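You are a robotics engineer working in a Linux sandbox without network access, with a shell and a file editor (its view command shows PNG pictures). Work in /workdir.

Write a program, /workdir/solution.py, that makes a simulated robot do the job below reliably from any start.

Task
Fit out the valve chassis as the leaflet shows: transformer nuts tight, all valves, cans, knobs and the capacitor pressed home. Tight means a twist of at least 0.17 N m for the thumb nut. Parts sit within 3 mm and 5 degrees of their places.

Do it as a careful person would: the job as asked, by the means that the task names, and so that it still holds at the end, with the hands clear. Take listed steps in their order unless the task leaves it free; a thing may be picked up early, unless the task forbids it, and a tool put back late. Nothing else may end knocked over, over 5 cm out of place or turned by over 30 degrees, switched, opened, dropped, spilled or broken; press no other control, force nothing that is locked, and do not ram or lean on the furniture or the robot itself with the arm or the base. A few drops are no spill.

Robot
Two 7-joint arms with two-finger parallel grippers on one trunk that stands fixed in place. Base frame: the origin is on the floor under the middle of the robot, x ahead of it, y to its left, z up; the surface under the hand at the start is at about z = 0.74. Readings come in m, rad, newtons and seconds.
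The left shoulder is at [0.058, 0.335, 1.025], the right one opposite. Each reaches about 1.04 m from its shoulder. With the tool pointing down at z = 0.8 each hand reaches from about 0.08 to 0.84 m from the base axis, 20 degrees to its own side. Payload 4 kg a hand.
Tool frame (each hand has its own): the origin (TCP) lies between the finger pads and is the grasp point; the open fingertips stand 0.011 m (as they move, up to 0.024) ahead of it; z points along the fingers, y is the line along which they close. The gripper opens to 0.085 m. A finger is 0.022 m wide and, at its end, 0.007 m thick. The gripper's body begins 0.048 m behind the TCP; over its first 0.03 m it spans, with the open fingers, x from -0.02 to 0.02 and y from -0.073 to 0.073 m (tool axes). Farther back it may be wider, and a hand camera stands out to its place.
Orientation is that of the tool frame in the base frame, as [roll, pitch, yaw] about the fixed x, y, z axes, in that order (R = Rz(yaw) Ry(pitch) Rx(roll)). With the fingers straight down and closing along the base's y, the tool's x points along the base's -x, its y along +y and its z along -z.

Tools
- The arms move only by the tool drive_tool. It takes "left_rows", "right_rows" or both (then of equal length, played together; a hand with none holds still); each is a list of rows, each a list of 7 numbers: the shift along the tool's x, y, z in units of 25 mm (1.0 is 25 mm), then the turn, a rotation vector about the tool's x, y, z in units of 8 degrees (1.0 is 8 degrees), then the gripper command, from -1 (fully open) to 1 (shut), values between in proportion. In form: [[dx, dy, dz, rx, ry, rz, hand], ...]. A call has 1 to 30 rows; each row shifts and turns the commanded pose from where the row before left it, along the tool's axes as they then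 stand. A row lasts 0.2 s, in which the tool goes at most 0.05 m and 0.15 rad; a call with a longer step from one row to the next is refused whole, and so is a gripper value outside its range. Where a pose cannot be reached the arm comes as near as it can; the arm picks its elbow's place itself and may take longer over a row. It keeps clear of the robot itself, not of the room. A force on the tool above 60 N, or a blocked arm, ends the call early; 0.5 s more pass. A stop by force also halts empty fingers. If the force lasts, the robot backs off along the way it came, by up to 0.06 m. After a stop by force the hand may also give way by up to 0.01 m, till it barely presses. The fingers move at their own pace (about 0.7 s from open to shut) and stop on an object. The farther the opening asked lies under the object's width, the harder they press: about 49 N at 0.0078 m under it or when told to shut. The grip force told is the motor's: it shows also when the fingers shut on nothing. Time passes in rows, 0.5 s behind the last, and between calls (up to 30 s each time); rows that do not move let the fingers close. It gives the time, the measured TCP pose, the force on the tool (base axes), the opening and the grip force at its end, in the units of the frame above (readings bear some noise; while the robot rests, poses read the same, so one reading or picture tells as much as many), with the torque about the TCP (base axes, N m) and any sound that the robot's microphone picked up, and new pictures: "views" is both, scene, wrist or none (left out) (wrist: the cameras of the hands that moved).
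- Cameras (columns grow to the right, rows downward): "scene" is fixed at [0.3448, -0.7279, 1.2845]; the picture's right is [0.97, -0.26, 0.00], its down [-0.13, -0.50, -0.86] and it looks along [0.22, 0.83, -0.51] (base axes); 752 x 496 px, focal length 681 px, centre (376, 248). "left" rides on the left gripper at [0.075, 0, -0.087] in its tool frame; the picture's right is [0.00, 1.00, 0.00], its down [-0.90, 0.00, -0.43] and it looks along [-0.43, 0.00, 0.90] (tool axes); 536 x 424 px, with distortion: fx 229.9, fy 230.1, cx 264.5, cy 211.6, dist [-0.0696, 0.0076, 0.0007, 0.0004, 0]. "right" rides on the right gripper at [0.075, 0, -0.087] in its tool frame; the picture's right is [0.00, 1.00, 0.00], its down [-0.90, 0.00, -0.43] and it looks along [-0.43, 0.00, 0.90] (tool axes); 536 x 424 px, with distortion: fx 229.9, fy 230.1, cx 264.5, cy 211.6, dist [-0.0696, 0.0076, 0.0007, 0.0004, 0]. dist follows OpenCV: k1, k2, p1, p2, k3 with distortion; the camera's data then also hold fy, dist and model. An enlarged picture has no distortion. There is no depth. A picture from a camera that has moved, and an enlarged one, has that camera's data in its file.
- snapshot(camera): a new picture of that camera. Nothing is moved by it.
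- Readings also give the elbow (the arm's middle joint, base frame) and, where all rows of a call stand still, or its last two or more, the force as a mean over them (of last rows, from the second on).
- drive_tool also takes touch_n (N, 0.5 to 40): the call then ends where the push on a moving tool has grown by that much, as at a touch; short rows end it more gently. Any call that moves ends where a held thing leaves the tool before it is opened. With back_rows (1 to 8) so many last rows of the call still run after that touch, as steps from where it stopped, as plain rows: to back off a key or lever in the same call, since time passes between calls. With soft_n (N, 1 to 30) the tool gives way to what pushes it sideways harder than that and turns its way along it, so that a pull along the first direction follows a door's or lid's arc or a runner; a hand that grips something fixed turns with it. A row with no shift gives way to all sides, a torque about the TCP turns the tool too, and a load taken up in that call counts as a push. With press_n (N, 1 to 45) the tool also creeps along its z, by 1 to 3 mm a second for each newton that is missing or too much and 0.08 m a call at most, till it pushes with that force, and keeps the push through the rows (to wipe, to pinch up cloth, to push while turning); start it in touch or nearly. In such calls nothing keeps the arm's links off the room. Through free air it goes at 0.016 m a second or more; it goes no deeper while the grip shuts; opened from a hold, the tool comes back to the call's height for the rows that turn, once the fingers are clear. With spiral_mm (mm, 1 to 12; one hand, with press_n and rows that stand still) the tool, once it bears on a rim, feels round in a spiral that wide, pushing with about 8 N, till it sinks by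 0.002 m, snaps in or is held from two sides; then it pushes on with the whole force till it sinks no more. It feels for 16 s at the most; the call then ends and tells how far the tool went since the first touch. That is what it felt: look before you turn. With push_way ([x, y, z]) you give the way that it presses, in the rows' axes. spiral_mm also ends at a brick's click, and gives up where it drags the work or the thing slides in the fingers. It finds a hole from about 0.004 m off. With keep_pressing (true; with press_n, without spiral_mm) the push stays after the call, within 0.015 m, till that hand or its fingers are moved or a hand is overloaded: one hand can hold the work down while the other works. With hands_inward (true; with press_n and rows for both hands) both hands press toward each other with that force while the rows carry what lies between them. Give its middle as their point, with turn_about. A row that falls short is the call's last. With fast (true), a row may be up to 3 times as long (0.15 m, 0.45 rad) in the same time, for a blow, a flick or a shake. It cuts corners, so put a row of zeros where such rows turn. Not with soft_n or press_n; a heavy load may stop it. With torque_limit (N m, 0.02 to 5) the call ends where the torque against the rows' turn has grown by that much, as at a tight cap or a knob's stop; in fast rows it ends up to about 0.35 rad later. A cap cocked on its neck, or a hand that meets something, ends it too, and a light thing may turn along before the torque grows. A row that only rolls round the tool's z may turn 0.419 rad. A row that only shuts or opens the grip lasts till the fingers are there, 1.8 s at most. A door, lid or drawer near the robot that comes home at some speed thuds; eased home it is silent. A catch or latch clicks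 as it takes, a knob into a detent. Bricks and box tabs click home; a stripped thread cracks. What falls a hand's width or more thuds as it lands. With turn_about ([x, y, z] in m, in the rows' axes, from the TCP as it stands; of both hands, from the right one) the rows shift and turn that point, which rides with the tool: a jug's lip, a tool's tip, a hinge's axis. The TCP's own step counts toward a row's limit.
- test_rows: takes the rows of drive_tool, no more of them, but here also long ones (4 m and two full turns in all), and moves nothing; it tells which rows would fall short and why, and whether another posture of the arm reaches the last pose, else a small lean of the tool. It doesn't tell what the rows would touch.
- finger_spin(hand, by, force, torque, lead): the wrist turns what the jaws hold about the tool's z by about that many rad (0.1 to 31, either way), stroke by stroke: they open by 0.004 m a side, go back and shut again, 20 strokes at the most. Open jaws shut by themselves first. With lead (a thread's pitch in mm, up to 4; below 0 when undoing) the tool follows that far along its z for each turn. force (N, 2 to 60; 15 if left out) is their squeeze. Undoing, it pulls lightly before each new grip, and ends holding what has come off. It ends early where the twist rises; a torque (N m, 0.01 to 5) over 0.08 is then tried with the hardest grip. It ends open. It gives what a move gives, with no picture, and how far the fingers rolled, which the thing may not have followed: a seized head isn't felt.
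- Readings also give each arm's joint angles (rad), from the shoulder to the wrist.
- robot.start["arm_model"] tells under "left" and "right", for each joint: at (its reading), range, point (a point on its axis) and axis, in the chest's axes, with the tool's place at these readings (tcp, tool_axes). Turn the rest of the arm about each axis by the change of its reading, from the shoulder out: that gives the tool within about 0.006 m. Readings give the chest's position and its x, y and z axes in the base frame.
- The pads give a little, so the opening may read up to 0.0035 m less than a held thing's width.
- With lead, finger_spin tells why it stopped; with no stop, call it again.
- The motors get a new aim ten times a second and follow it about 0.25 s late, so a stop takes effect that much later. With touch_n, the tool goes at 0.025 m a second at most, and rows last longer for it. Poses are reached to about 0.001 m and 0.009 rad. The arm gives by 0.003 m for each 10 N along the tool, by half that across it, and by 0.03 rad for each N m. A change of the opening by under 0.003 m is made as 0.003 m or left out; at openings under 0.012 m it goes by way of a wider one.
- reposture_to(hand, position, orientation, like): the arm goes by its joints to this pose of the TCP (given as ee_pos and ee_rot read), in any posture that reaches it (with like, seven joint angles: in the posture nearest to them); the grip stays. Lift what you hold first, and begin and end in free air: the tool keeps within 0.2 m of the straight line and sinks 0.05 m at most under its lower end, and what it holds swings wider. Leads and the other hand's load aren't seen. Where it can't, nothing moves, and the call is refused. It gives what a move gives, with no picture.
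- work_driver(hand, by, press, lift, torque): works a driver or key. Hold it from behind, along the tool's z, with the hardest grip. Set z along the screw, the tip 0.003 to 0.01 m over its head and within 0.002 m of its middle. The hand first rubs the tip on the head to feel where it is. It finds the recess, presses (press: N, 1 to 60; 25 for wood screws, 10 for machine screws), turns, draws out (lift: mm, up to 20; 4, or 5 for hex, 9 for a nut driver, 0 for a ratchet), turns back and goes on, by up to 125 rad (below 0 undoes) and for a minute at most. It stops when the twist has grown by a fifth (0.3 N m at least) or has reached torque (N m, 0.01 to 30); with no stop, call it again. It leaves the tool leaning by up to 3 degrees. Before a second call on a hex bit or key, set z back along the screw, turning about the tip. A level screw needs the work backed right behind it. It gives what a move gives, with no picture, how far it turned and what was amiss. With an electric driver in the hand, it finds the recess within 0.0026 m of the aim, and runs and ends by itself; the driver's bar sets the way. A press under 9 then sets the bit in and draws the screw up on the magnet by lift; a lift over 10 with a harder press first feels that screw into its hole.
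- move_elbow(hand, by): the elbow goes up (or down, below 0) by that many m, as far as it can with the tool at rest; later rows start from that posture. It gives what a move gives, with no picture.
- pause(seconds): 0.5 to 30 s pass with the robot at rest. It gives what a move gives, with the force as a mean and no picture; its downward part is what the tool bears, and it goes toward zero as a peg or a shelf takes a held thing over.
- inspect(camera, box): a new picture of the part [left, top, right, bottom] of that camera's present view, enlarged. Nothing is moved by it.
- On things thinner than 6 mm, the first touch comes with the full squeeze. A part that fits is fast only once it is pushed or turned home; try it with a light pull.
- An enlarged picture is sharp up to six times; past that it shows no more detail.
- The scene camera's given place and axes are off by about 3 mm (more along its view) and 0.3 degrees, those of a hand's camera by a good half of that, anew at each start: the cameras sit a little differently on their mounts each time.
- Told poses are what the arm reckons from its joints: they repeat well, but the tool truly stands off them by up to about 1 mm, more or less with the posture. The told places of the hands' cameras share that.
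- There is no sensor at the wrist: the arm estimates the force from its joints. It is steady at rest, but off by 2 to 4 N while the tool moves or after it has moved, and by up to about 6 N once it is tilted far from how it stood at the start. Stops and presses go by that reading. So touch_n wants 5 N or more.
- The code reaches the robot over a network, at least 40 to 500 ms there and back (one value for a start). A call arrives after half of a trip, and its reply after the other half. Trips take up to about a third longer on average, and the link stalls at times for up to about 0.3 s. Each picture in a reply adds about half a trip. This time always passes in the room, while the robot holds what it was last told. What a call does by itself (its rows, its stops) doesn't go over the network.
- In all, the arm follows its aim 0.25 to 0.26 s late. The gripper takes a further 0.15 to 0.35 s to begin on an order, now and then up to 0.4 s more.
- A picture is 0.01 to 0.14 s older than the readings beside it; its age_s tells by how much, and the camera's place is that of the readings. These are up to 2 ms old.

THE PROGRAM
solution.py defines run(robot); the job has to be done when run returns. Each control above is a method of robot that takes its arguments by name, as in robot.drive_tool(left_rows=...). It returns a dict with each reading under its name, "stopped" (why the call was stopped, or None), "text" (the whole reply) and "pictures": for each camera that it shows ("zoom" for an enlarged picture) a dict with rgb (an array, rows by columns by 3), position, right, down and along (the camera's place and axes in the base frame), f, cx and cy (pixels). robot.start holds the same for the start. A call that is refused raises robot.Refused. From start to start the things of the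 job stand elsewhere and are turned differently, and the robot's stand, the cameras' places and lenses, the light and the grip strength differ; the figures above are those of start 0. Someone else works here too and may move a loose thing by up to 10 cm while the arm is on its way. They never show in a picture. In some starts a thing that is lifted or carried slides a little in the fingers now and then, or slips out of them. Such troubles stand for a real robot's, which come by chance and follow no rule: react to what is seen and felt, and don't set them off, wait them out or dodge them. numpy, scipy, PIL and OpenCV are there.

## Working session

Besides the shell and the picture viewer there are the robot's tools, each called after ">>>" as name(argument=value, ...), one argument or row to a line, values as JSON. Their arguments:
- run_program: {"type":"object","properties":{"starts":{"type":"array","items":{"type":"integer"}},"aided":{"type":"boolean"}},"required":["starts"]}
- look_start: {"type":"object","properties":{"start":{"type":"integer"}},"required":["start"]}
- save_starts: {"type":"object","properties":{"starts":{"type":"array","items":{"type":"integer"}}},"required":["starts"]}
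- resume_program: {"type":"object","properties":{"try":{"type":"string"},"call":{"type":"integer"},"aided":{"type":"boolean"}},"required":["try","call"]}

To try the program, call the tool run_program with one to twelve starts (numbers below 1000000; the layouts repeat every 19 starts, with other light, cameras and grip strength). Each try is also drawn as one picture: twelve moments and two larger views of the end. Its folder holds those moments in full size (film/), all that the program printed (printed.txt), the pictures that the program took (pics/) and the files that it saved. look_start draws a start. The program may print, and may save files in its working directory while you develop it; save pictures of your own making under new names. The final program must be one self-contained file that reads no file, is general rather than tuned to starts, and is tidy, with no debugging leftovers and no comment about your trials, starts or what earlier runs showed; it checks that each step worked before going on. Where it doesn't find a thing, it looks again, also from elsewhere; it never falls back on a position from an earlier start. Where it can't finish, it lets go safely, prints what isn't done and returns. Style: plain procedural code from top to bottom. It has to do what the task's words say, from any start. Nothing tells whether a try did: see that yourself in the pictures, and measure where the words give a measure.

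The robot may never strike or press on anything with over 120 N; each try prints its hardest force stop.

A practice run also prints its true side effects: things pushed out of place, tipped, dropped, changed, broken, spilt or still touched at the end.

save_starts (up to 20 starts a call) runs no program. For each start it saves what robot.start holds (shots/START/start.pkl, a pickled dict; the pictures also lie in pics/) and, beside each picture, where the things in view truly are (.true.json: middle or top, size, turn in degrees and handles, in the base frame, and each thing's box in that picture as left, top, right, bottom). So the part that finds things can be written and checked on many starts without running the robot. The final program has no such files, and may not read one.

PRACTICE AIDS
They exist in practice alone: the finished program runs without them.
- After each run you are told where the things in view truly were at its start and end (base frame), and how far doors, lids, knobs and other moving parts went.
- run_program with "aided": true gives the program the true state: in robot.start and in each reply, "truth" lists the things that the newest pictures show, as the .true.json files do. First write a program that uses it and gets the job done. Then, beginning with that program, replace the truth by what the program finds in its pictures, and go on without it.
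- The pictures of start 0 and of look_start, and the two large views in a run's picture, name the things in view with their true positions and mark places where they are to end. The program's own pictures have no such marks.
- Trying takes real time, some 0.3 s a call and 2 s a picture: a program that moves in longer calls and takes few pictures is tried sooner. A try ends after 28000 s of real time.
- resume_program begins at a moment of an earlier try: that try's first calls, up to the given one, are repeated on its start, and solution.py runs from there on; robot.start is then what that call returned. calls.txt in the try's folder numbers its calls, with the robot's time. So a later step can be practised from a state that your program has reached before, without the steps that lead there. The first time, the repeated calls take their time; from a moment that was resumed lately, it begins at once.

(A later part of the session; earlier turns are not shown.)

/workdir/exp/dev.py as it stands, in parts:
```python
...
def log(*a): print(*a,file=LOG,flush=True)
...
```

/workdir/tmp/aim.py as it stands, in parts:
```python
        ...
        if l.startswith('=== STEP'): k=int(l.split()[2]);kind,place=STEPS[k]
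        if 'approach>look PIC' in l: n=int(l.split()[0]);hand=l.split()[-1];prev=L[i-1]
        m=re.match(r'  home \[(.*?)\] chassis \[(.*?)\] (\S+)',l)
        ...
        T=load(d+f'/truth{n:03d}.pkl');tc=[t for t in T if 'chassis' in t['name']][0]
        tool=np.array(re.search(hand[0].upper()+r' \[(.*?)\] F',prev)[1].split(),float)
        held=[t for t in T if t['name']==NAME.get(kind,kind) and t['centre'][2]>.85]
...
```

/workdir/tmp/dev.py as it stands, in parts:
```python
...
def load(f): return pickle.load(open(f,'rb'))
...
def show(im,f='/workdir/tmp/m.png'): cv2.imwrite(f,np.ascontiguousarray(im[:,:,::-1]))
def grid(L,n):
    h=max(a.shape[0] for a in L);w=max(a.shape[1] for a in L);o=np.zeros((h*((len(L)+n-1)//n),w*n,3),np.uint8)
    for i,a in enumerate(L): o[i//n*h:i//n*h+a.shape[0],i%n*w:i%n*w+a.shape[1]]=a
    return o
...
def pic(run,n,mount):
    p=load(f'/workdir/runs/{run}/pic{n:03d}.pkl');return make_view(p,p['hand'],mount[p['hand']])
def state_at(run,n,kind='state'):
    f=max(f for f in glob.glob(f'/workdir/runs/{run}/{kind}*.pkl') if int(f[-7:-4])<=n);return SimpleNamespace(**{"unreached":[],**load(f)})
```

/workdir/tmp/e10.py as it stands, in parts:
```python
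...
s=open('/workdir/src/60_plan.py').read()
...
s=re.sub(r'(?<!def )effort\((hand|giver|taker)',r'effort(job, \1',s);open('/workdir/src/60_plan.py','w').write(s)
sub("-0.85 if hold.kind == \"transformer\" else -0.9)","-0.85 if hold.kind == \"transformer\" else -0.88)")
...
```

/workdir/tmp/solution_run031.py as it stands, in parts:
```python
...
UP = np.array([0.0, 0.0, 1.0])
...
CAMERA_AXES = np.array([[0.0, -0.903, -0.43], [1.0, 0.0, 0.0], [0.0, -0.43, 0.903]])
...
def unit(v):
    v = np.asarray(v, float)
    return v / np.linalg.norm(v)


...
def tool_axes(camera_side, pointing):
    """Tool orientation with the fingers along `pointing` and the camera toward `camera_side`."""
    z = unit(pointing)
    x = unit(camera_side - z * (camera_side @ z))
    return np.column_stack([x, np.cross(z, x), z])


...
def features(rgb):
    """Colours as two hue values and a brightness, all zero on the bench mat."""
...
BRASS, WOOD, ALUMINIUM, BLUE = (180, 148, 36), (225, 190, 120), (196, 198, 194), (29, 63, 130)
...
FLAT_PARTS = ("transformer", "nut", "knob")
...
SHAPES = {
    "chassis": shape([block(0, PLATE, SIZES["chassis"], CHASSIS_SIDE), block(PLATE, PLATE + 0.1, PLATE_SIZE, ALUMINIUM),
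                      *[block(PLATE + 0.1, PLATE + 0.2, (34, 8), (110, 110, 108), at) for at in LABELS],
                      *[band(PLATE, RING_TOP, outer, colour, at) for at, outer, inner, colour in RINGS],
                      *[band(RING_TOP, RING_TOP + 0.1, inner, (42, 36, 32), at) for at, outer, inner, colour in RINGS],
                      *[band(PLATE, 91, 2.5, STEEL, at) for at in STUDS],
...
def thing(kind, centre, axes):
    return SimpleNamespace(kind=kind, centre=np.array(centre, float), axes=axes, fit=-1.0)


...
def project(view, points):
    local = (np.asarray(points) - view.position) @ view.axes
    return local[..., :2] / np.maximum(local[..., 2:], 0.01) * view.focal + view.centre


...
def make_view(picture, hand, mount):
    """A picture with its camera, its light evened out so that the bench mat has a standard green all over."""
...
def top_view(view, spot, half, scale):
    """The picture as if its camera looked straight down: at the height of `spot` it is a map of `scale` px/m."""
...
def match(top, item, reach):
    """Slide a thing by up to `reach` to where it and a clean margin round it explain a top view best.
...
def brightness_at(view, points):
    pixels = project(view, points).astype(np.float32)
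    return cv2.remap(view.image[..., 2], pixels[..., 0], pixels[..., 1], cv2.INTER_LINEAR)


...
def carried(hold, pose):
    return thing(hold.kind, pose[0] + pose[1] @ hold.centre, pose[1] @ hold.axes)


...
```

```bash
cd /workdir; cat > tmp/ends.py <<'E'
exec(open('/workdir/tmp/dev.py').read())
import re
rows=[]
for d in sorted(glob.glob('/workdir/runs/0[23]*')):
    run=d.split('/')[-1]
    try: L=open(d+'/log.txt').read().split('\n')
    except: continue
    for i,l in enumerate(L):
        if 'look_at_end>look_closely>look PIC' in l and L[i+1].startswith('  after'):
            m=re.match(r'  after  (.*?) \[(.*?)\] ax\[(.*?)\]',L[i+1]);kind=m[1]
            if kind in FLAT_PARTS: continue
            n=int(l.split()[0])
            try: job=state_at(run,n,'survey')
            except Exception as e: job=state_at(run,n)
            ax=np.array(m[3].split(),float)
            if abs(ax[2])>.5: continue
            can=thing(kind,np.array(m[2].split(),float),tool_axes(UP,ax))
            nxt=next((x for x in L[i+2:] if x.startswith('  before') or x.startswith('  picked')),'')
            m2=re.match(r'  before (.*?) \[(.*?)\] ax\[(.*?)\]',nxt)
            outcome=next((x for x in L[i+2:] if 'snap' in x or 'TROUBLE' in x),'')
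            rows.append(dict(run=run,n=n,can=can,mount=job.mount,kept=m2 and np.array(m2[3].split(),float)@ax>0,ok='snap' in outcome and 'TROUBLE' not in outcome,out=outcome[:70]))
pickle.dump(rows,open('/workdir/tmp/ends.pkl','wb'))
def score(view, can):
    model, axis = SHAPES[can.kind], can.axes[:, 2]
    across = can.centre - axis * model.length / 2 + np.linspace(-0.012, 0.012, 61)[:, None] * np.cross(UP, axis)
    if not model.pins:
        return brightness_at(view, across[16:-16] + np.linspace(-0.005, 0.005, 7)[:, None, None] * UP).mean()
    profile = brightness_at(view, across + np.linspace(0.001, 0.005, 9)[:, None, None] * axis).mean(0, keepdims=True)
    return (profile - cv2.morphologyEx(profile, cv2.MORPH_OPEN, np.ones((1, 13))))[0, 7:-7].max()
for kind in ('capacitor','coil can','screening can'):
    S=[]
    for r in rows:
        if r['can'].kind==kind:
            try: v=pic(r['run'],r['n'],r['mount'])
            except FileNotFoundError: continue
            S.append((round(float(score(v,r['can'])),2),r['ok'],r['run'],r['n']))
    S.sort();print(kind,len(S));print(' '.join(f"{s[0]}{'' if s[1] else '!'}" for s in S))
    print([s for s in S if not s[1]])
E
python3 tmp/ends.py
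```

```text
capacitor 66
0.01! 0.01 0.01 0.01 0.01 0.01 0.01 0.01 0.01 0.01 0.01 0.01 0.01 0.01 0.02! 0.02! 0.02 0.02 0.02 0.02 0.02 0.02 0.02 0.02 0.02 0.02 0.02 0.02 0.02 0.02 0.02 0.02 0.02 0.02 0.02 0.03! 0.03 0.03 0.03 0.03 0.03 0.03 0.03 0.03 0.03 0.04! 0.04 0.04 0.04 0.04 0.06 0.07 0.48 0.56 0.65 0.68! 0.76! 0.86 1.07 1.11 1.17 1.19 1.22! 1.22 1.28! 1.3
[(0.01, False, '023_start95', 91), (0.02, False, '024_start108', 89), (0.02, False, '032_start304', 91), (0.03, False, '032_start309', 90), (0.04, False, '023_start102', 89), (0.68, False, '021_start57', 84), (0.76, False, '020_start63', 86), (1.22, False, '021_start62', 37), (1.28, False, '025_start55', 156)]
coil can 116
0.0! 0.0! 0.0 0.0 0.0 0.0 0.0 0.0 0.0 0.0 0.0 0.0 0.0 0.0 0.0 0.0 0.0 0.0 0.0 0.0 0.0 0.0 0.01! 0.01! 0.01 0.01 0.01 0.01 0.01 0.01 0.01 0.01 0.01 0.01 0.01 0.01 0.01 0.02 0.02 0.02 0.02 0.02 0.02 0.02 0.02 0.03 0.03 0.03 0.03 0.04 0.04 0.04 0.04 0.04 0.04 0.04 0.04 0.04 0.04 0.05 0.05 0.05 0.05 0.06 0.06 0.06 0.06 0.06 0.09! 0.09 0.09 0.2 0.23! 0.42! 0.48 0.5! 0.56 0.61 0.63 0.63 0.65 0.74 0.75 0.79 0.8 0.81 0.84 0.89 0.91 0.96 0.97 0.98 1.01 1.01 1.02 1.02 1.05 1.06 1.06 1.11! 1.11! 1.11 1.13 1.16 1.18 1.2 1.24 1.3! 1.32! 1.41! 1.42 1.64 1.66 1.72 1.74 1.82!
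[(0.0, False, '020_start60', 362), (0.0, False, '023_start116', 367), (0.01, False, '021_start62', 347), (0.01, False, '032_start304', 671), (0.09, False, '032_start304', 524), (0.23, False, '032_start304', 560), (0.42, False, '032_start304', 930), (0.5, False, '032_start304', 614), (1.11, False, '021_start64', 655), (1.11, False, '030_start215', 346), (1.3, False, '030_start217', 373), (1.32, False, '030_start217', 361), (1.41, False, '032_start300', 392), (1.82, False, '020_start73', 407)]
screening can 161
-2.41 -2.41 -2.4 -2.38 -2.38 -2.38 -2.38 -2.38 -2.37 -2.37 -2.37 -2.37 -2.36 -2.36 -2.36 -2.36 -2.36 -2.35 -2.35 -2.35 -2.35 -2.34 -2.34 -2.34 -2.34 -2.34 -2.33 -2.33 -2.32 -2.32 -2.32 -2.32 -2.31 -2.3 -2.3 -2.3 -2.3 -2.29! -2.29 -2.29 -2.29 -2.28! -2.28 -2.28 -2.28 -2.27 -2.27 -2.27 -2.26 -2.26 -2.26 -2.26 -2.25 -2.24 -2.24 -2.24 -2.24 -2.23 -2.23 -2.23 -2.23 -2.22 -2.22 -2.21 -2.21 -2.2 -2.2 -2.2 -2.19 -2.17 -1.51! -1.48 -1.48 -1.44 -1.39 -1.35 -1.33 -1.32 -1.31 -1.31 -1.3 -1.29 -1.28 -1.27! -1.27 -1.26 -1.26 -1.25 -1.25 -1.25 -1.25 -1.23 -1.22 -1.22 -1.21 -1.21 -1.21 -1.21 -1.21 -1.2 -1.2 -1.2 -1.2 -1.2 -1.19 -1.19 -1.18 -1.18 -1.17 -1.17 -1.16 -1.16 -1.16 -1.16 -1.15 -1.15 -1.15 -1.14 -1.13 -1.13 -1.13 -1.12 -1.11! -1.11 -1.11 -1.11 -1.11 -1.1 -1.1 -1.09 -1.09 -1.09 -1.09 -1.09 -1.08 -1.08 -1.08 -1.07 -1.06 -1.05 -1.04! -1.04 -1.04 -1.03 -1.03 -1.0 -0.99 -0.97 -0.96 -0.95! -0.95 -0.91 -0.91 -0.9 -0.89! -0.89 -0.85 -0.83 -0.75 -0.72 -0.64
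[(-2.29, False, '020_start73', 309), (-2.28, False, '029_start207', 280), (-1.51, False, '021_start58', 279), (-1.27, False, '021_start58', 320), (-1.11, False, '021_start62', 289), (-1.04, False, '021_start57', 357), (-0.95, False, '030_start214', 319), (-0.89, False, '032_start311', 420)]
```

```bash
cd /workdir; cat > tmp/ends2.py <<'E'
exec(open('/workdir/tmp/dev.py').read())
src=open('/workdir/tmp/ends.py').read();exec(src[src.index('def score'):src.index('for kind in')])
rows=load('/workdir/tmp/ends.pkl');L=[]
for r in rows:
    try: v=pic(r['run'],r['n'],r['mount'])
    except FileNotFoundError: continue
    c=r['can'];s=score(v,c)
    if (c.kind!='screening can' and .085<s<.6) or (c.kind=='screening can' and -2.2<s<-1.38):
        p=load(f"/workdir/runs/{r['run']}/pic{r['n']:03d}.pkl")['rgb'];u,w=project(v,c.centre-c.axes[:,2]*SHAPES[c.kind].length*.35).astype(int)
        im=cv2.resize(cv2.getRectSubPix(p,(130,130),(float(u),float(w))),None,fx=1.8,fy=1.8)
        cv2.putText(im,f"{r['run'][:3]}_{r['run'][9:]} {r['n']} {s:.2f} {r['ok']}",(2,12),0,.42,(255,255,0),1);L.append(im)
show(grid(L,6))
E
python3 tmp/ends2.py
```

```text
(no output)
```

View /workdir/tmp/m.png

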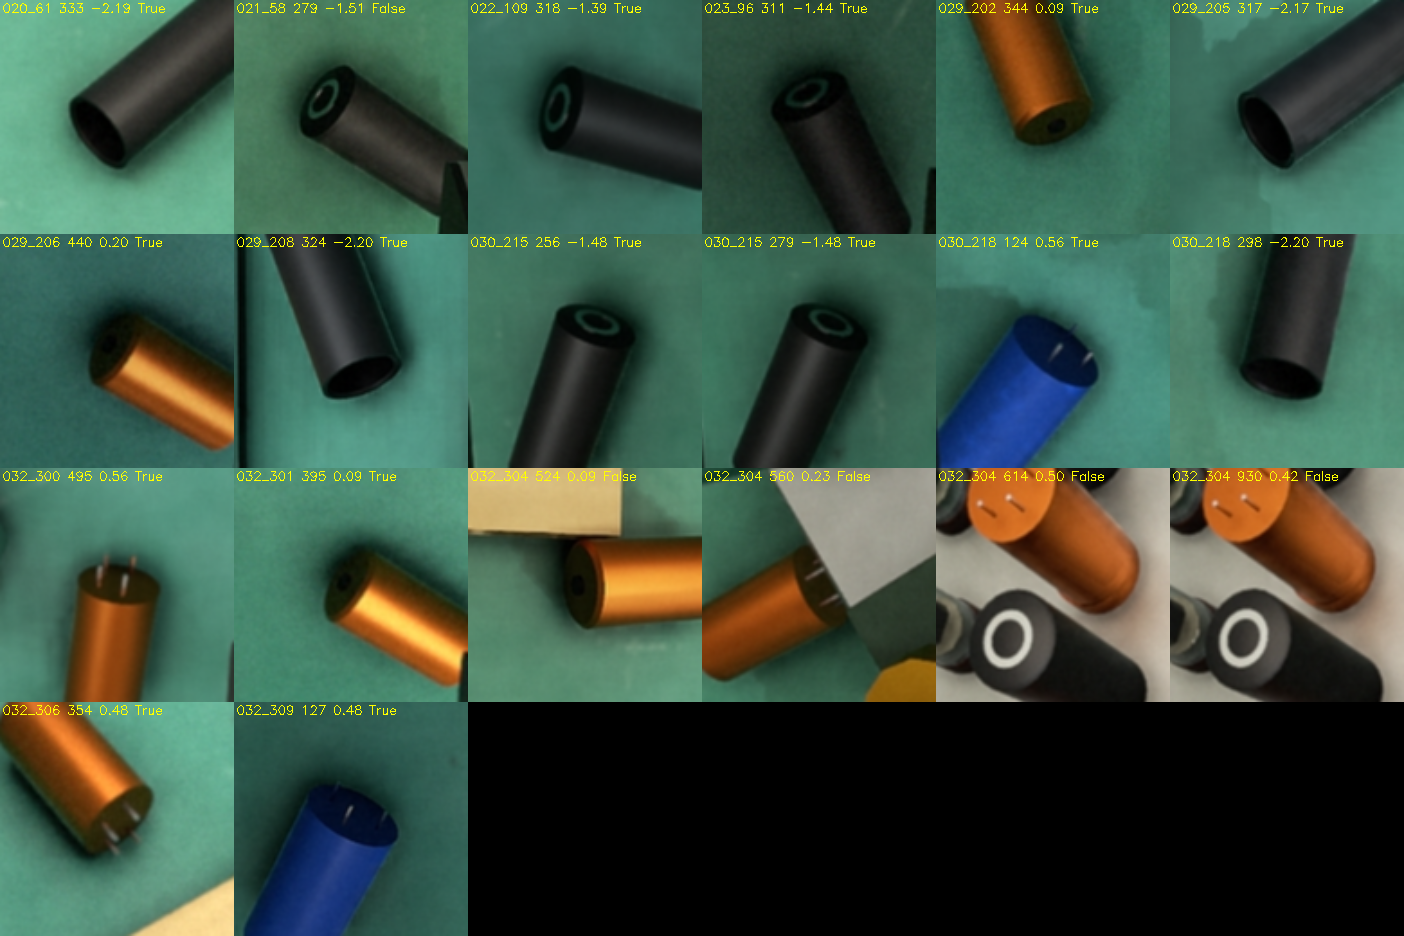

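```bash
cd /workdir; cat > tmp/hover.py <<'E'
exec(open('/workdir/tmp/dev.py').read())
import re
rows=[]
for d in sorted(glob.glob('/workdir/runs/0[23]*')):
    run=d.split('/')[-1]
    try: L=open(d+'/log.txt').read().split('\n')
    except: continue
    for i,l in enumerate(L):
        if l.startswith('  picked'):
            m=re.search(r'hold (.*?) \[(.*?)\] ax\[(.*?)\] fit \S+ recv (?:None|(.*?) \[(.*?)\] ax\[(.*?)\])',l)
            kind=m[1];c,a=(m[5],m[6]) if m[4] else (m[2],m[3])
            a=unit(np.array(a.split(),float));hold=thing(kind,np.array(c.split(),float),tool_axes(np.array([0,1.,0]),a))
        if 'approach>look PIC' in l:
            n=int(l.split()[0])
            try: job=state_at(run,n,'survey')
            except Exception as e:
                try: job=state_at(run,n)
                except: continue
            outcome=next((x for x in L[i+2:] if 'snap' in x or 'TROUBLE' in x),'')
            hand=l.split()[-1];prev=next(x for x in L[i::-1] if f' {hand[0].upper()} [' in x)
            rows.append(dict(run=run,n=n,hold=hold,hand=hand,mount=job.mount,ok='snap' in outcome and 'TROUBLE' not in outcome,tool=np.array(re.search(hand[0].upper()+r' \[(.*?)\] F',prev)[1].split(),float)))
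pickle.dump(rows,open('/workdir/tmp/hover.pkl','wb'))
import random
random.seed(1);L=[]
def toolpose(p):
    A=np.column_stack([p['right'],p['down'],p['along']])@np.linalg.inv(CAMERA_AXES)
    return A
for kind in ('capacitor','coil can','screening can'):
    R=[r for r in rows if r['hold'].kind==kind];print(kind,len(R))
    R=[r for r in R if not r['ok']][-6:]+random.sample([r for r in R if r['ok']],10)
    for r in R:
        try: p=load(f"/workdir/runs/{r['run']}/pic{r['n']:03d}.pkl")
        except FileNotFoundError: continue
        v=make_view(p,r['hand'],r['mount'][r['hand']])
        A=Rotation.from_matrix(toolpose(p)).as_matrix();c=carried(r['hold'],(r['tool'],A))
        u,w=project(v,c.centre+c.axes[:,2]*SHAPES[kind].length*.5)
        im=cv2.getRectSubPix(p['rgb'],(170,170),(float(u),float(w)));cv2.circle(im,(85,85),1,(255,0,0),1)
        cv2.putText(im,f"{r['run'][:3]}_{r['run'][9:]} {r['n']} {r['ok']}",(2,12),0,.42,(255,255,0),1);L.append(im)
print(p['rgb'].shape,p['f'])
show(grid(L,8))
E
python3 tmp/hover.py
```

```text
capacitor 55
coil can 96
screening can 152
(421, 536, 3) 232.1/workdir/src/10_head.py:39: RuntimeWarning: invalid value encountered in divide
  return v / np.linalg.norm(v)
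```

View /workdir/tmp/m.png

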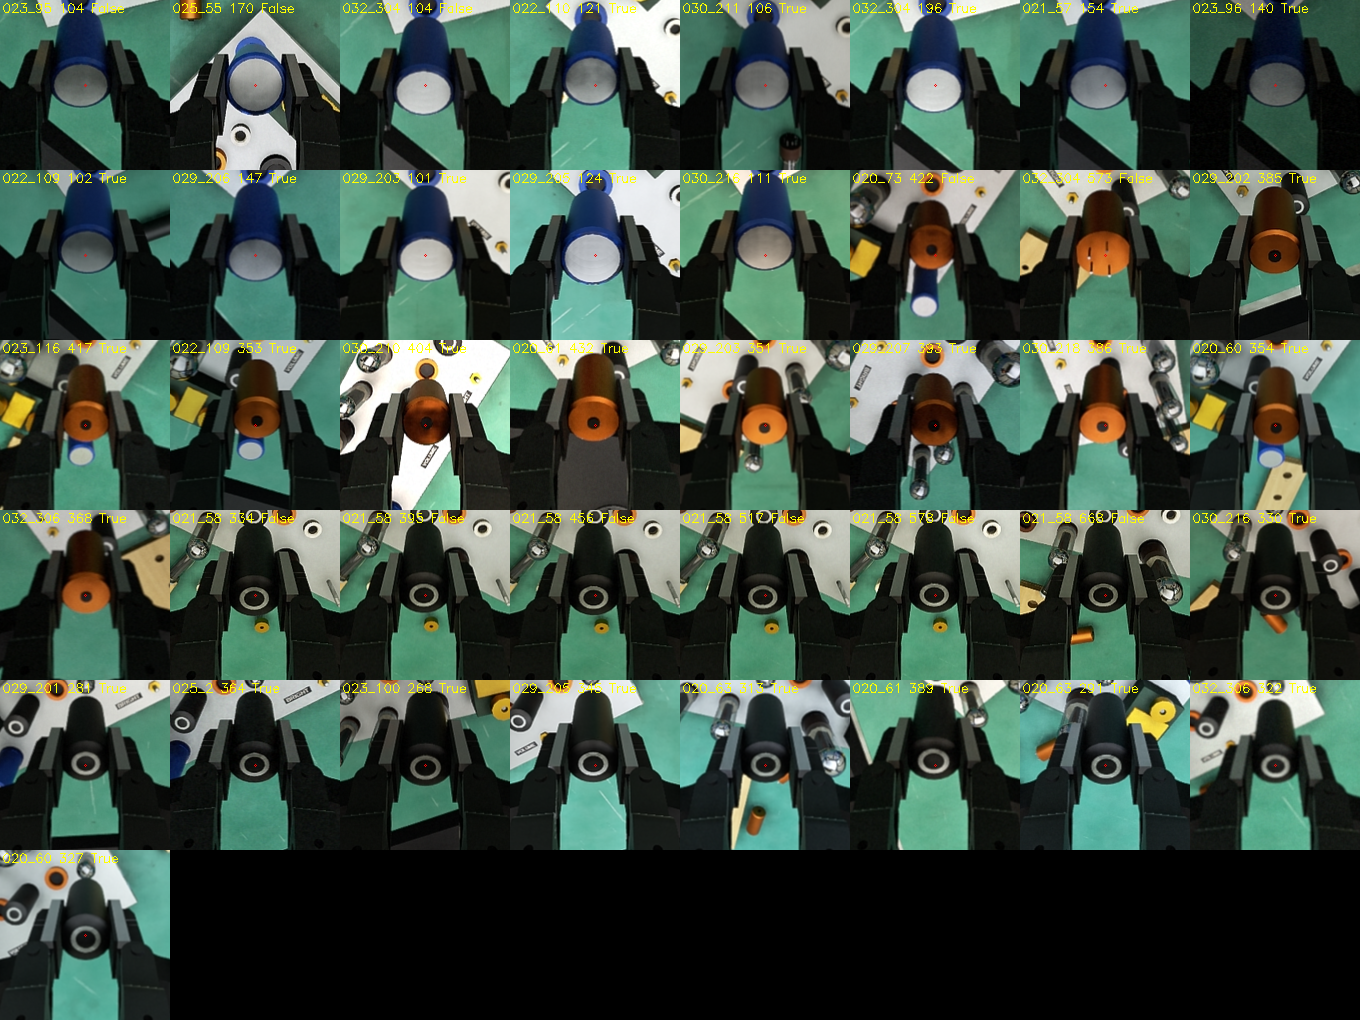

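```bash
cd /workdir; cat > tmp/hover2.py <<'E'
exec(open('/workdir/tmp/dev.py').read())
rows=load('/workdir/tmp/hover.pkl')
def score(view,can):
    face = top_view(view, can.centre + UP * SHAPES[can.kind].length / 2, 0.0115, 2000).image
    if can.kind == "capacitor": return np.median(face[13:-13,13:-13,1])
    radius = np.hypot(*np.indices((27, 27)) - 13) / 2
    middle, ring = radius < 2.5, (radius > 4.6) & (radius < 6.4)
    return cv2.matchTemplate(face[..., 2], np.float32(ring / ring.sum() - middle / middle.sum()), cv2.TM_CCORR).max()
for kind in ('capacitor','coil can','screening can'):
    S=[]
    for r in [r for r in rows if r['hold'].kind==kind]:
        try: p=load(f"/workdir/runs/{r['run']}/pic{r['n']:03d}.pkl")
        except FileNotFoundError: continue
        v=make_view(p,r['hand'],r['mount'][r['hand']])
        A=Rotation.from_matrix(np.column_stack([p['right'],p['down'],p['along']])@np.linalg.inv(CAMERA_AXES)).as_matrix();c=carried(r['hold'],(r['tool'],A))
        S.append((round(float(score(v,c)),2),r['run'],r['n']))
    S.sort();print(kind,len(S),S[:6],np.percentile([s[0] for s in S],[25,50,75]),S[-4:])
print(features(BLUE),features((170,170,175)),features((10,20,70)))
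E
python3 tmp/hover2.py
```

```text
capacitor 55 [(0.18, '020_start63', 131), (0.3, '020_start60', 114), (0.33, '030_start215', 108), (0.35, '025_start22', 113), (0.37, '030_start212', 116), (0.41, '024_start107', 101)] [0.51 0.58 0.65] [(0.72, '021_start57', 154), (0.75, '030_start214', 108), (0.8, '023_start96', 140), (0.84, '022_start103', 100)]
coil can 96 [(0.14, '032_start304', 573), (0.37, '030_start210', 404), (0.47, '032_start301', 411), (0.5, '030_start214', 414), (0.53, '029_start206', 455), (0.55, '032_start309', 403)] [0.9    0.99   1.0825] [(1.23, '023_start95', 570), (1.3, '023_start96', 368), (1.35, '024_start104', 656), (1.35, '030_start218', 409)]
screening can 152 [(0.91, '030_start210', 315), (1.04, '030_start219', 291), (1.07, '023_start102', 322), (1.07, '025_start21', 324), (1.08, '032_start304', 469), (1.09, '020_start61', 389)] [1.2575 1.32   1.39  ] [(1.54, '023_start95', 527), (1.56, '023_start96', 302), (1.58, '030_start212', 341), (1.62, '029_start206', 409)]
[ 0.2812  3.2566 -0.3787] [1.6304 0.6896 0.3927] [ 0.8612  4.444  -1.0405]
```

```bash
cd /workdir; for w in "0.3,0,1" "0.6,-0.3,1" "1,-1,0"; do sed -e "s/face\[\.\.\., 2\]/face@np.float32([$w])/" -e "s/for kind in ('capacitor',/for kind in (/" -e '$d' tmp/hover2.py > tmp/h3.py; echo $w; python3 tmp/h3.py; done
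```

```text
0.3,0,1
coil can 96 [(0.1, '032_start304', 573), (1.13, '030_start210', 404), (1.17, '032_start300', 510), (1.18, '025_start21', 370), (1.23, '029_start203', 373), (1.23, '030_start214', 414)] [1.47  1.615 1.735] [(1.88, '023_start96', 368), (1.9, '024_start104', 656), (1.92, '022_start103', 346), (1.95, '023_start102', 419)]
screening can 152 [(0.86, '030_start210', 315), (1.0, '030_start219', 291), (1.04, '032_start304', 469), (1.05, '020_start61', 389), (1.05, '025_start21', 324), (1.08, '023_start102', 322)] [1.25 1.32 1.38] [(1.56, '030_start218', 312), (1.58, '023_start95', 527), (1.59, '030_start212', 341), (1.67, '029_start206', 409)]
0.6,-0.3,1
coil can 96 [(0.29, '032_start304', 573), (1.86, '032_start300', 510), (2.04, '025_start22', 395), (2.07, '030_start219', 335), (2.08, '029_start203', 373), (2.11, '025_start21', 370)] [2.44  2.655 2.875] [(3.09, '032_start311', 506), (3.12, '029_start202', 385), (3.2, '022_start103', 346), (3.24, '023_start102', 419)]
screening can 152 [(0.78, '030_start210', 315), (0.96, '030_start219', 291), (0.99, '020_start61', 389), (0.99, '032_start304', 469), (1.01, '030_start217', 331), (1.05, '030_start219', 269)] [1.2175 1.3    1.38  ] [(1.6, '030_start218', 312), (1.61, '030_start212', 341), (1.62, '023_start95', 527), (1.76, '029_start206', 409)]
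1,-1,0
coil can 96 [(0.78, '032_start304', 573), (2.29, '032_start300', 510), (2.35, '030_start219', 335), (2.46, '025_start22', 395), (2.59, '020_start63', 377), (2.61, '029_start203', 351)] [3.12   3.51   3.9025] [(4.32, '023_start102', 419), (4.33, '030_start214', 414), (4.36, '032_start301', 411), (4.48, '022_start103', 379)]
screening can 152 [(-0.06, '021_start57', 409), (-0.05, '029_start207', 324), (-0.03, '029_start204', 361), (-0.03, '029_start209', 323), (-0.02, '029_start207', 370), (-0.01, '024_start107', 338)] [0.05   0.09   0.1425] [(0.31, '029_start206', 409), (0.38, '023_start96', 302), (0.46, '030_start216', 330), (0.71, '032_start311', 482)]
```

```bash
cd /workdir; cat > tmp/ends3.py <<'E'
exec(open('/workdir/tmp/dev.py').read())
src=open('/workdir/tmp/ends.py').read();exec(src[src.index('def score'):src.index('for kind in')])
rows=load('/workdir/tmp/ends.pkl');D=[]
for r in rows:
    if r['can'].kind=='screening can' or (r['run'],r['n']) in [('032_start304',n) for n in (614,930,671)]: continue
    try: v=pic(r['run'],r['n'],r['mount'])
    except FileNotFoundError: continue
    c=r['can'];model=SHAPES[c.kind];axis=c.axes[:,2]
    across=c.centre-axis*model.length/2+np.linspace(-0.014,0.014,71)[:,None]*np.cross(UP,axis)
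    px=project(v,across+np.linspace(-0.008,0.014,45)[:,None,None]*axis).astype(np.float32)
    D.append((cv2.remap(v.image,px[...,0],px[...,1],cv2.INTER_LINEAR),score(v,c)>.3 or (r['run'],r['n'])==('032_start304',560),r['run'],r['n']))
pickle.dump(D,open('/workdir/tmp/ends3.pkl','wb'))
E
python3 tmp/ends3.py; cat > tmp/ends4.py <<'E'
exec(open('/workdir/tmp/dev.py').read())
D=load('/workdir/tmp/ends3.pkl');out=[]
for wr,w,k,lo,hi,side in product((0,-.1,-.2),(7,9,13),(7,9,11),(8,12,16),(28,32,36),(9,12,16)):
    S=[]
    for im,lab,*_ in D:
        p=cv2.blur(im[lo:hi,:,2]+wr*im[lo:hi,:,0],(1,k))[k//2:-(k//2)]
        S.append(cv2.morphologyEx(p,cv2.MORPH_TOPHAT,np.ones((1,w)))[:,side:-side].max())
    S=np.array(S);lab=np.array([d[1] for d in D]);out.append((S[lab].min()/S[~lab].max(),wr,w,k,lo,hi,side,np.sort(S[lab])[:3].round(2),np.sort(S[~lab])[-3:].round(2)))
for o in sorted(out,key=lambda o:-o[0])[:15]: print(o)
E
python3 tmp/ends4.py
```

```text
(3.5089355, -0.2, 7, 9, 8, 28, 9, array([0.33, 0.37, 0.42], dtype=float32), array([0.09, 0.09, 0.09], dtype=float32))
(3.5089355, -0.2, 7, 9, 8, 28, 12, array([0.33, 0.37, 0.42], dtype=float32), array([0.09, 0.09, 0.09], dtype=float32))
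(3.5089355, -0.2, 7, 9, 12, 28, 9, array([0.33, 0.37, 0.42], dtype=float32), array([0.09, 0.09, 0.09], dtype=float32))
(3.5089355, -0.2, 7, 9, 12, 28, 12, array([0.33, 0.37, 0.42], dtype=float32), array([0.09, 0.09, 0.09], dtype=float32))
(3.5089355, -0.2, 7, 9, 16, 28, 9, array([0.33, 0.37, 0.42], dtype=float32), array([0.09, 0.09, 0.09], dtype=float32))
(3.5089355, -0.2, 7, 9, 16, 28, 12, array([0.33, 0.37, 0.42], dtype=float32), array([0.09, 0.09, 0.09], dtype=float32))
(3.4435387, -0.2, 9, 11, 8, 28, 9, array([0.28, 0.29, 0.33], dtype=float32), array([0.08, 0.08, 0.08], dtype=float32))
(3.4435387, -0.2, 9, 11, 8, 28, 12, array([0.28, 0.29, 0.33], dtype=float32), array([0.08, 0.08, 0.08], dtype=float32))
(3.4435387, -0.2, 9, 11, 12, 28, 9, array([0.28, 0.29, 0.33], dtype=float32), array([0.08, 0.08, 0.08], dtype=float32))
(3.4435387, -0.2, 9, 11, 12, 28, 12, array([0.28, 0.29, 0.33], dtype=float32), array([0.08, 0.08, 0.08], dtype=float32))
(3.4435387, -0.2, 9, 11, 16, 28, 9, array([0.28, 0.29, 0.33], dtype=float32), array([0.07, 0.08, 0.08], dtype=float32))
(3.4435387, -0.2, 9, 11, 16, 28, 12, array([0.28, 0.29, 0.33], dtype=float32), array([0.07, 0.08, 0.08], dtype=float32))
(3.423626, -0.1, 7, 9, 8, 28, 9, array([0.33, 0.37, 0.44], dtype=float32), array([0.09, 0.09, 0.1 ], dtype=float32))
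(3.423626, -0.1, 7, 9, 8, 28, 12, array([0.33, 0.37, 0.44], dtype=float32), array([0.09, 0.09, 0.1 ], dtype=float32))
(3.423626, -0.1, 7, 9, 12, 28, 9, array([0.33, 0.37, 0.44], dtype=float32), array([0.09, 0.09, 0.1 ], dtype=float32))
```

```bash
cd /workdir; cat > tmp/ends5.py <<'E'
exec(open('/workdir/tmp/dev.py').read())
D=load('/workdir/tmp/ends3.pkl');lab=np.array([d[1] for d in D])
for w,lo,hi in product((5,7,9),(16,18,19),(25,27,29)):
    S=np.array([cv2.morphologyEx(d[0][lo:hi,:,2].mean(0,keepdims=True),cv2.MORPH_TOPHAT,np.ones((1,w)))[:,12:-12].max() for d in D])
    print(w,lo,hi,np.sort(S[lab])[:4].round(2),np.sort(S[~lab])[-4:].round(2),S[[d[2:]==('032_start304',560) for d in D]].round(2))
E
python3 tmp/ends5.py
```

```text
5 16 25 [0.02 0.13 0.19 0.24] [0.05 0.05 0.06 0.08] [0.02]
5 16 27 [0.12 0.13 0.19 0.29] [0.05 0.06 0.06 0.08] [0.13]
5 16 29 [0.17 0.19 0.23 0.29] [0.05 0.05 0.06 0.07] [0.19]
5 18 25 [0.03 0.18 0.19 0.3 ] [0.07 0.07 0.07 0.09] [0.03]
5 18 27 [0.15 0.18 0.23 0.3 ] [0.05 0.06 0.06 0.09] [0.15]
5 18 29 [0.22 0.23 0.28 0.3 ] [0.05 0.06 0.06 0.08] [0.23]
5 19 25 [0.03 0.16 0.21 0.31] [0.07 0.08 0.08 0.09] [0.03]
5 19 27 [0.17 0.21 0.27 0.31] [0.06 0.06 0.07 0.1 ] [0.17]
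5 19 29 [0.25 0.25 0.31 0.31] [0.06 0.06 0.07 0.09] [0.25]
7 16 25 [0.02 0.21 0.21 0.29] [0.06 0.08 0.08 0.11] [0.02]
7 16 27 [0.12 0.19 0.31 0.32] [0.06 0.07 0.09 0.09] [0.19]
7 16 29 [0.21 0.29 0.35 0.39] [0.06 0.08 0.08 0.09] [0.29]
7 18 25 [0.03 0.19 0.3  0.38] [0.07 0.09 0.12 0.14] [0.03]
7 18 27 [0.21 0.23 0.4  0.44] [0.06 0.09 0.09 0.1 ] [0.23]
7 18 29 [0.29 0.34 0.43 0.47] [0.07 0.08 0.1  0.1 ] [0.34]
7 19 25 [0.03 0.16 0.36 0.38] [0.08 0.11 0.12 0.13] [0.03]
7 19 27 [0.25 0.27 0.46 0.47] [0.08 0.09 0.11 0.12] [0.25]
7 19 29 [0.34 0.38 0.48 0.53] [0.09 0.09 0.1  0.11] [0.38]
9 16 25 [0.02 0.21 0.28 0.29] [0.07 0.08 0.11 0.14] [0.02]
9 16 27 [0.12 0.19 0.32 0.38] [0.06 0.07 0.09 0.12] [0.19]
9 16 29 [0.21 0.31 0.35 0.39] [0.08 0.08 0.09 0.1 ] [0.31]
9 18 25 [0.03 0.19 0.37 0.38] [0.07 0.09 0.12 0.18] [0.03]
9 18 27 [0.21 0.23 0.44 0.48] [0.06 0.09 0.09 0.13] [0.23]
9 18 29 [0.29 0.36 0.43 0.5 ] [0.1  0.1  0.11 0.12] [0.36]
9 19 25 [0.03 0.16 0.38 0.44] [0.08 0.11 0.12 0.18] [0.03]
9 19 27 [0.26 0.27 0.47 0.53] [0.08 0.09 0.11 0.13] [0.26]
9 19 29 [0.34 0.39 0.48 0.55] [0.1  0.11 0.12 0.14] [0.39]
```

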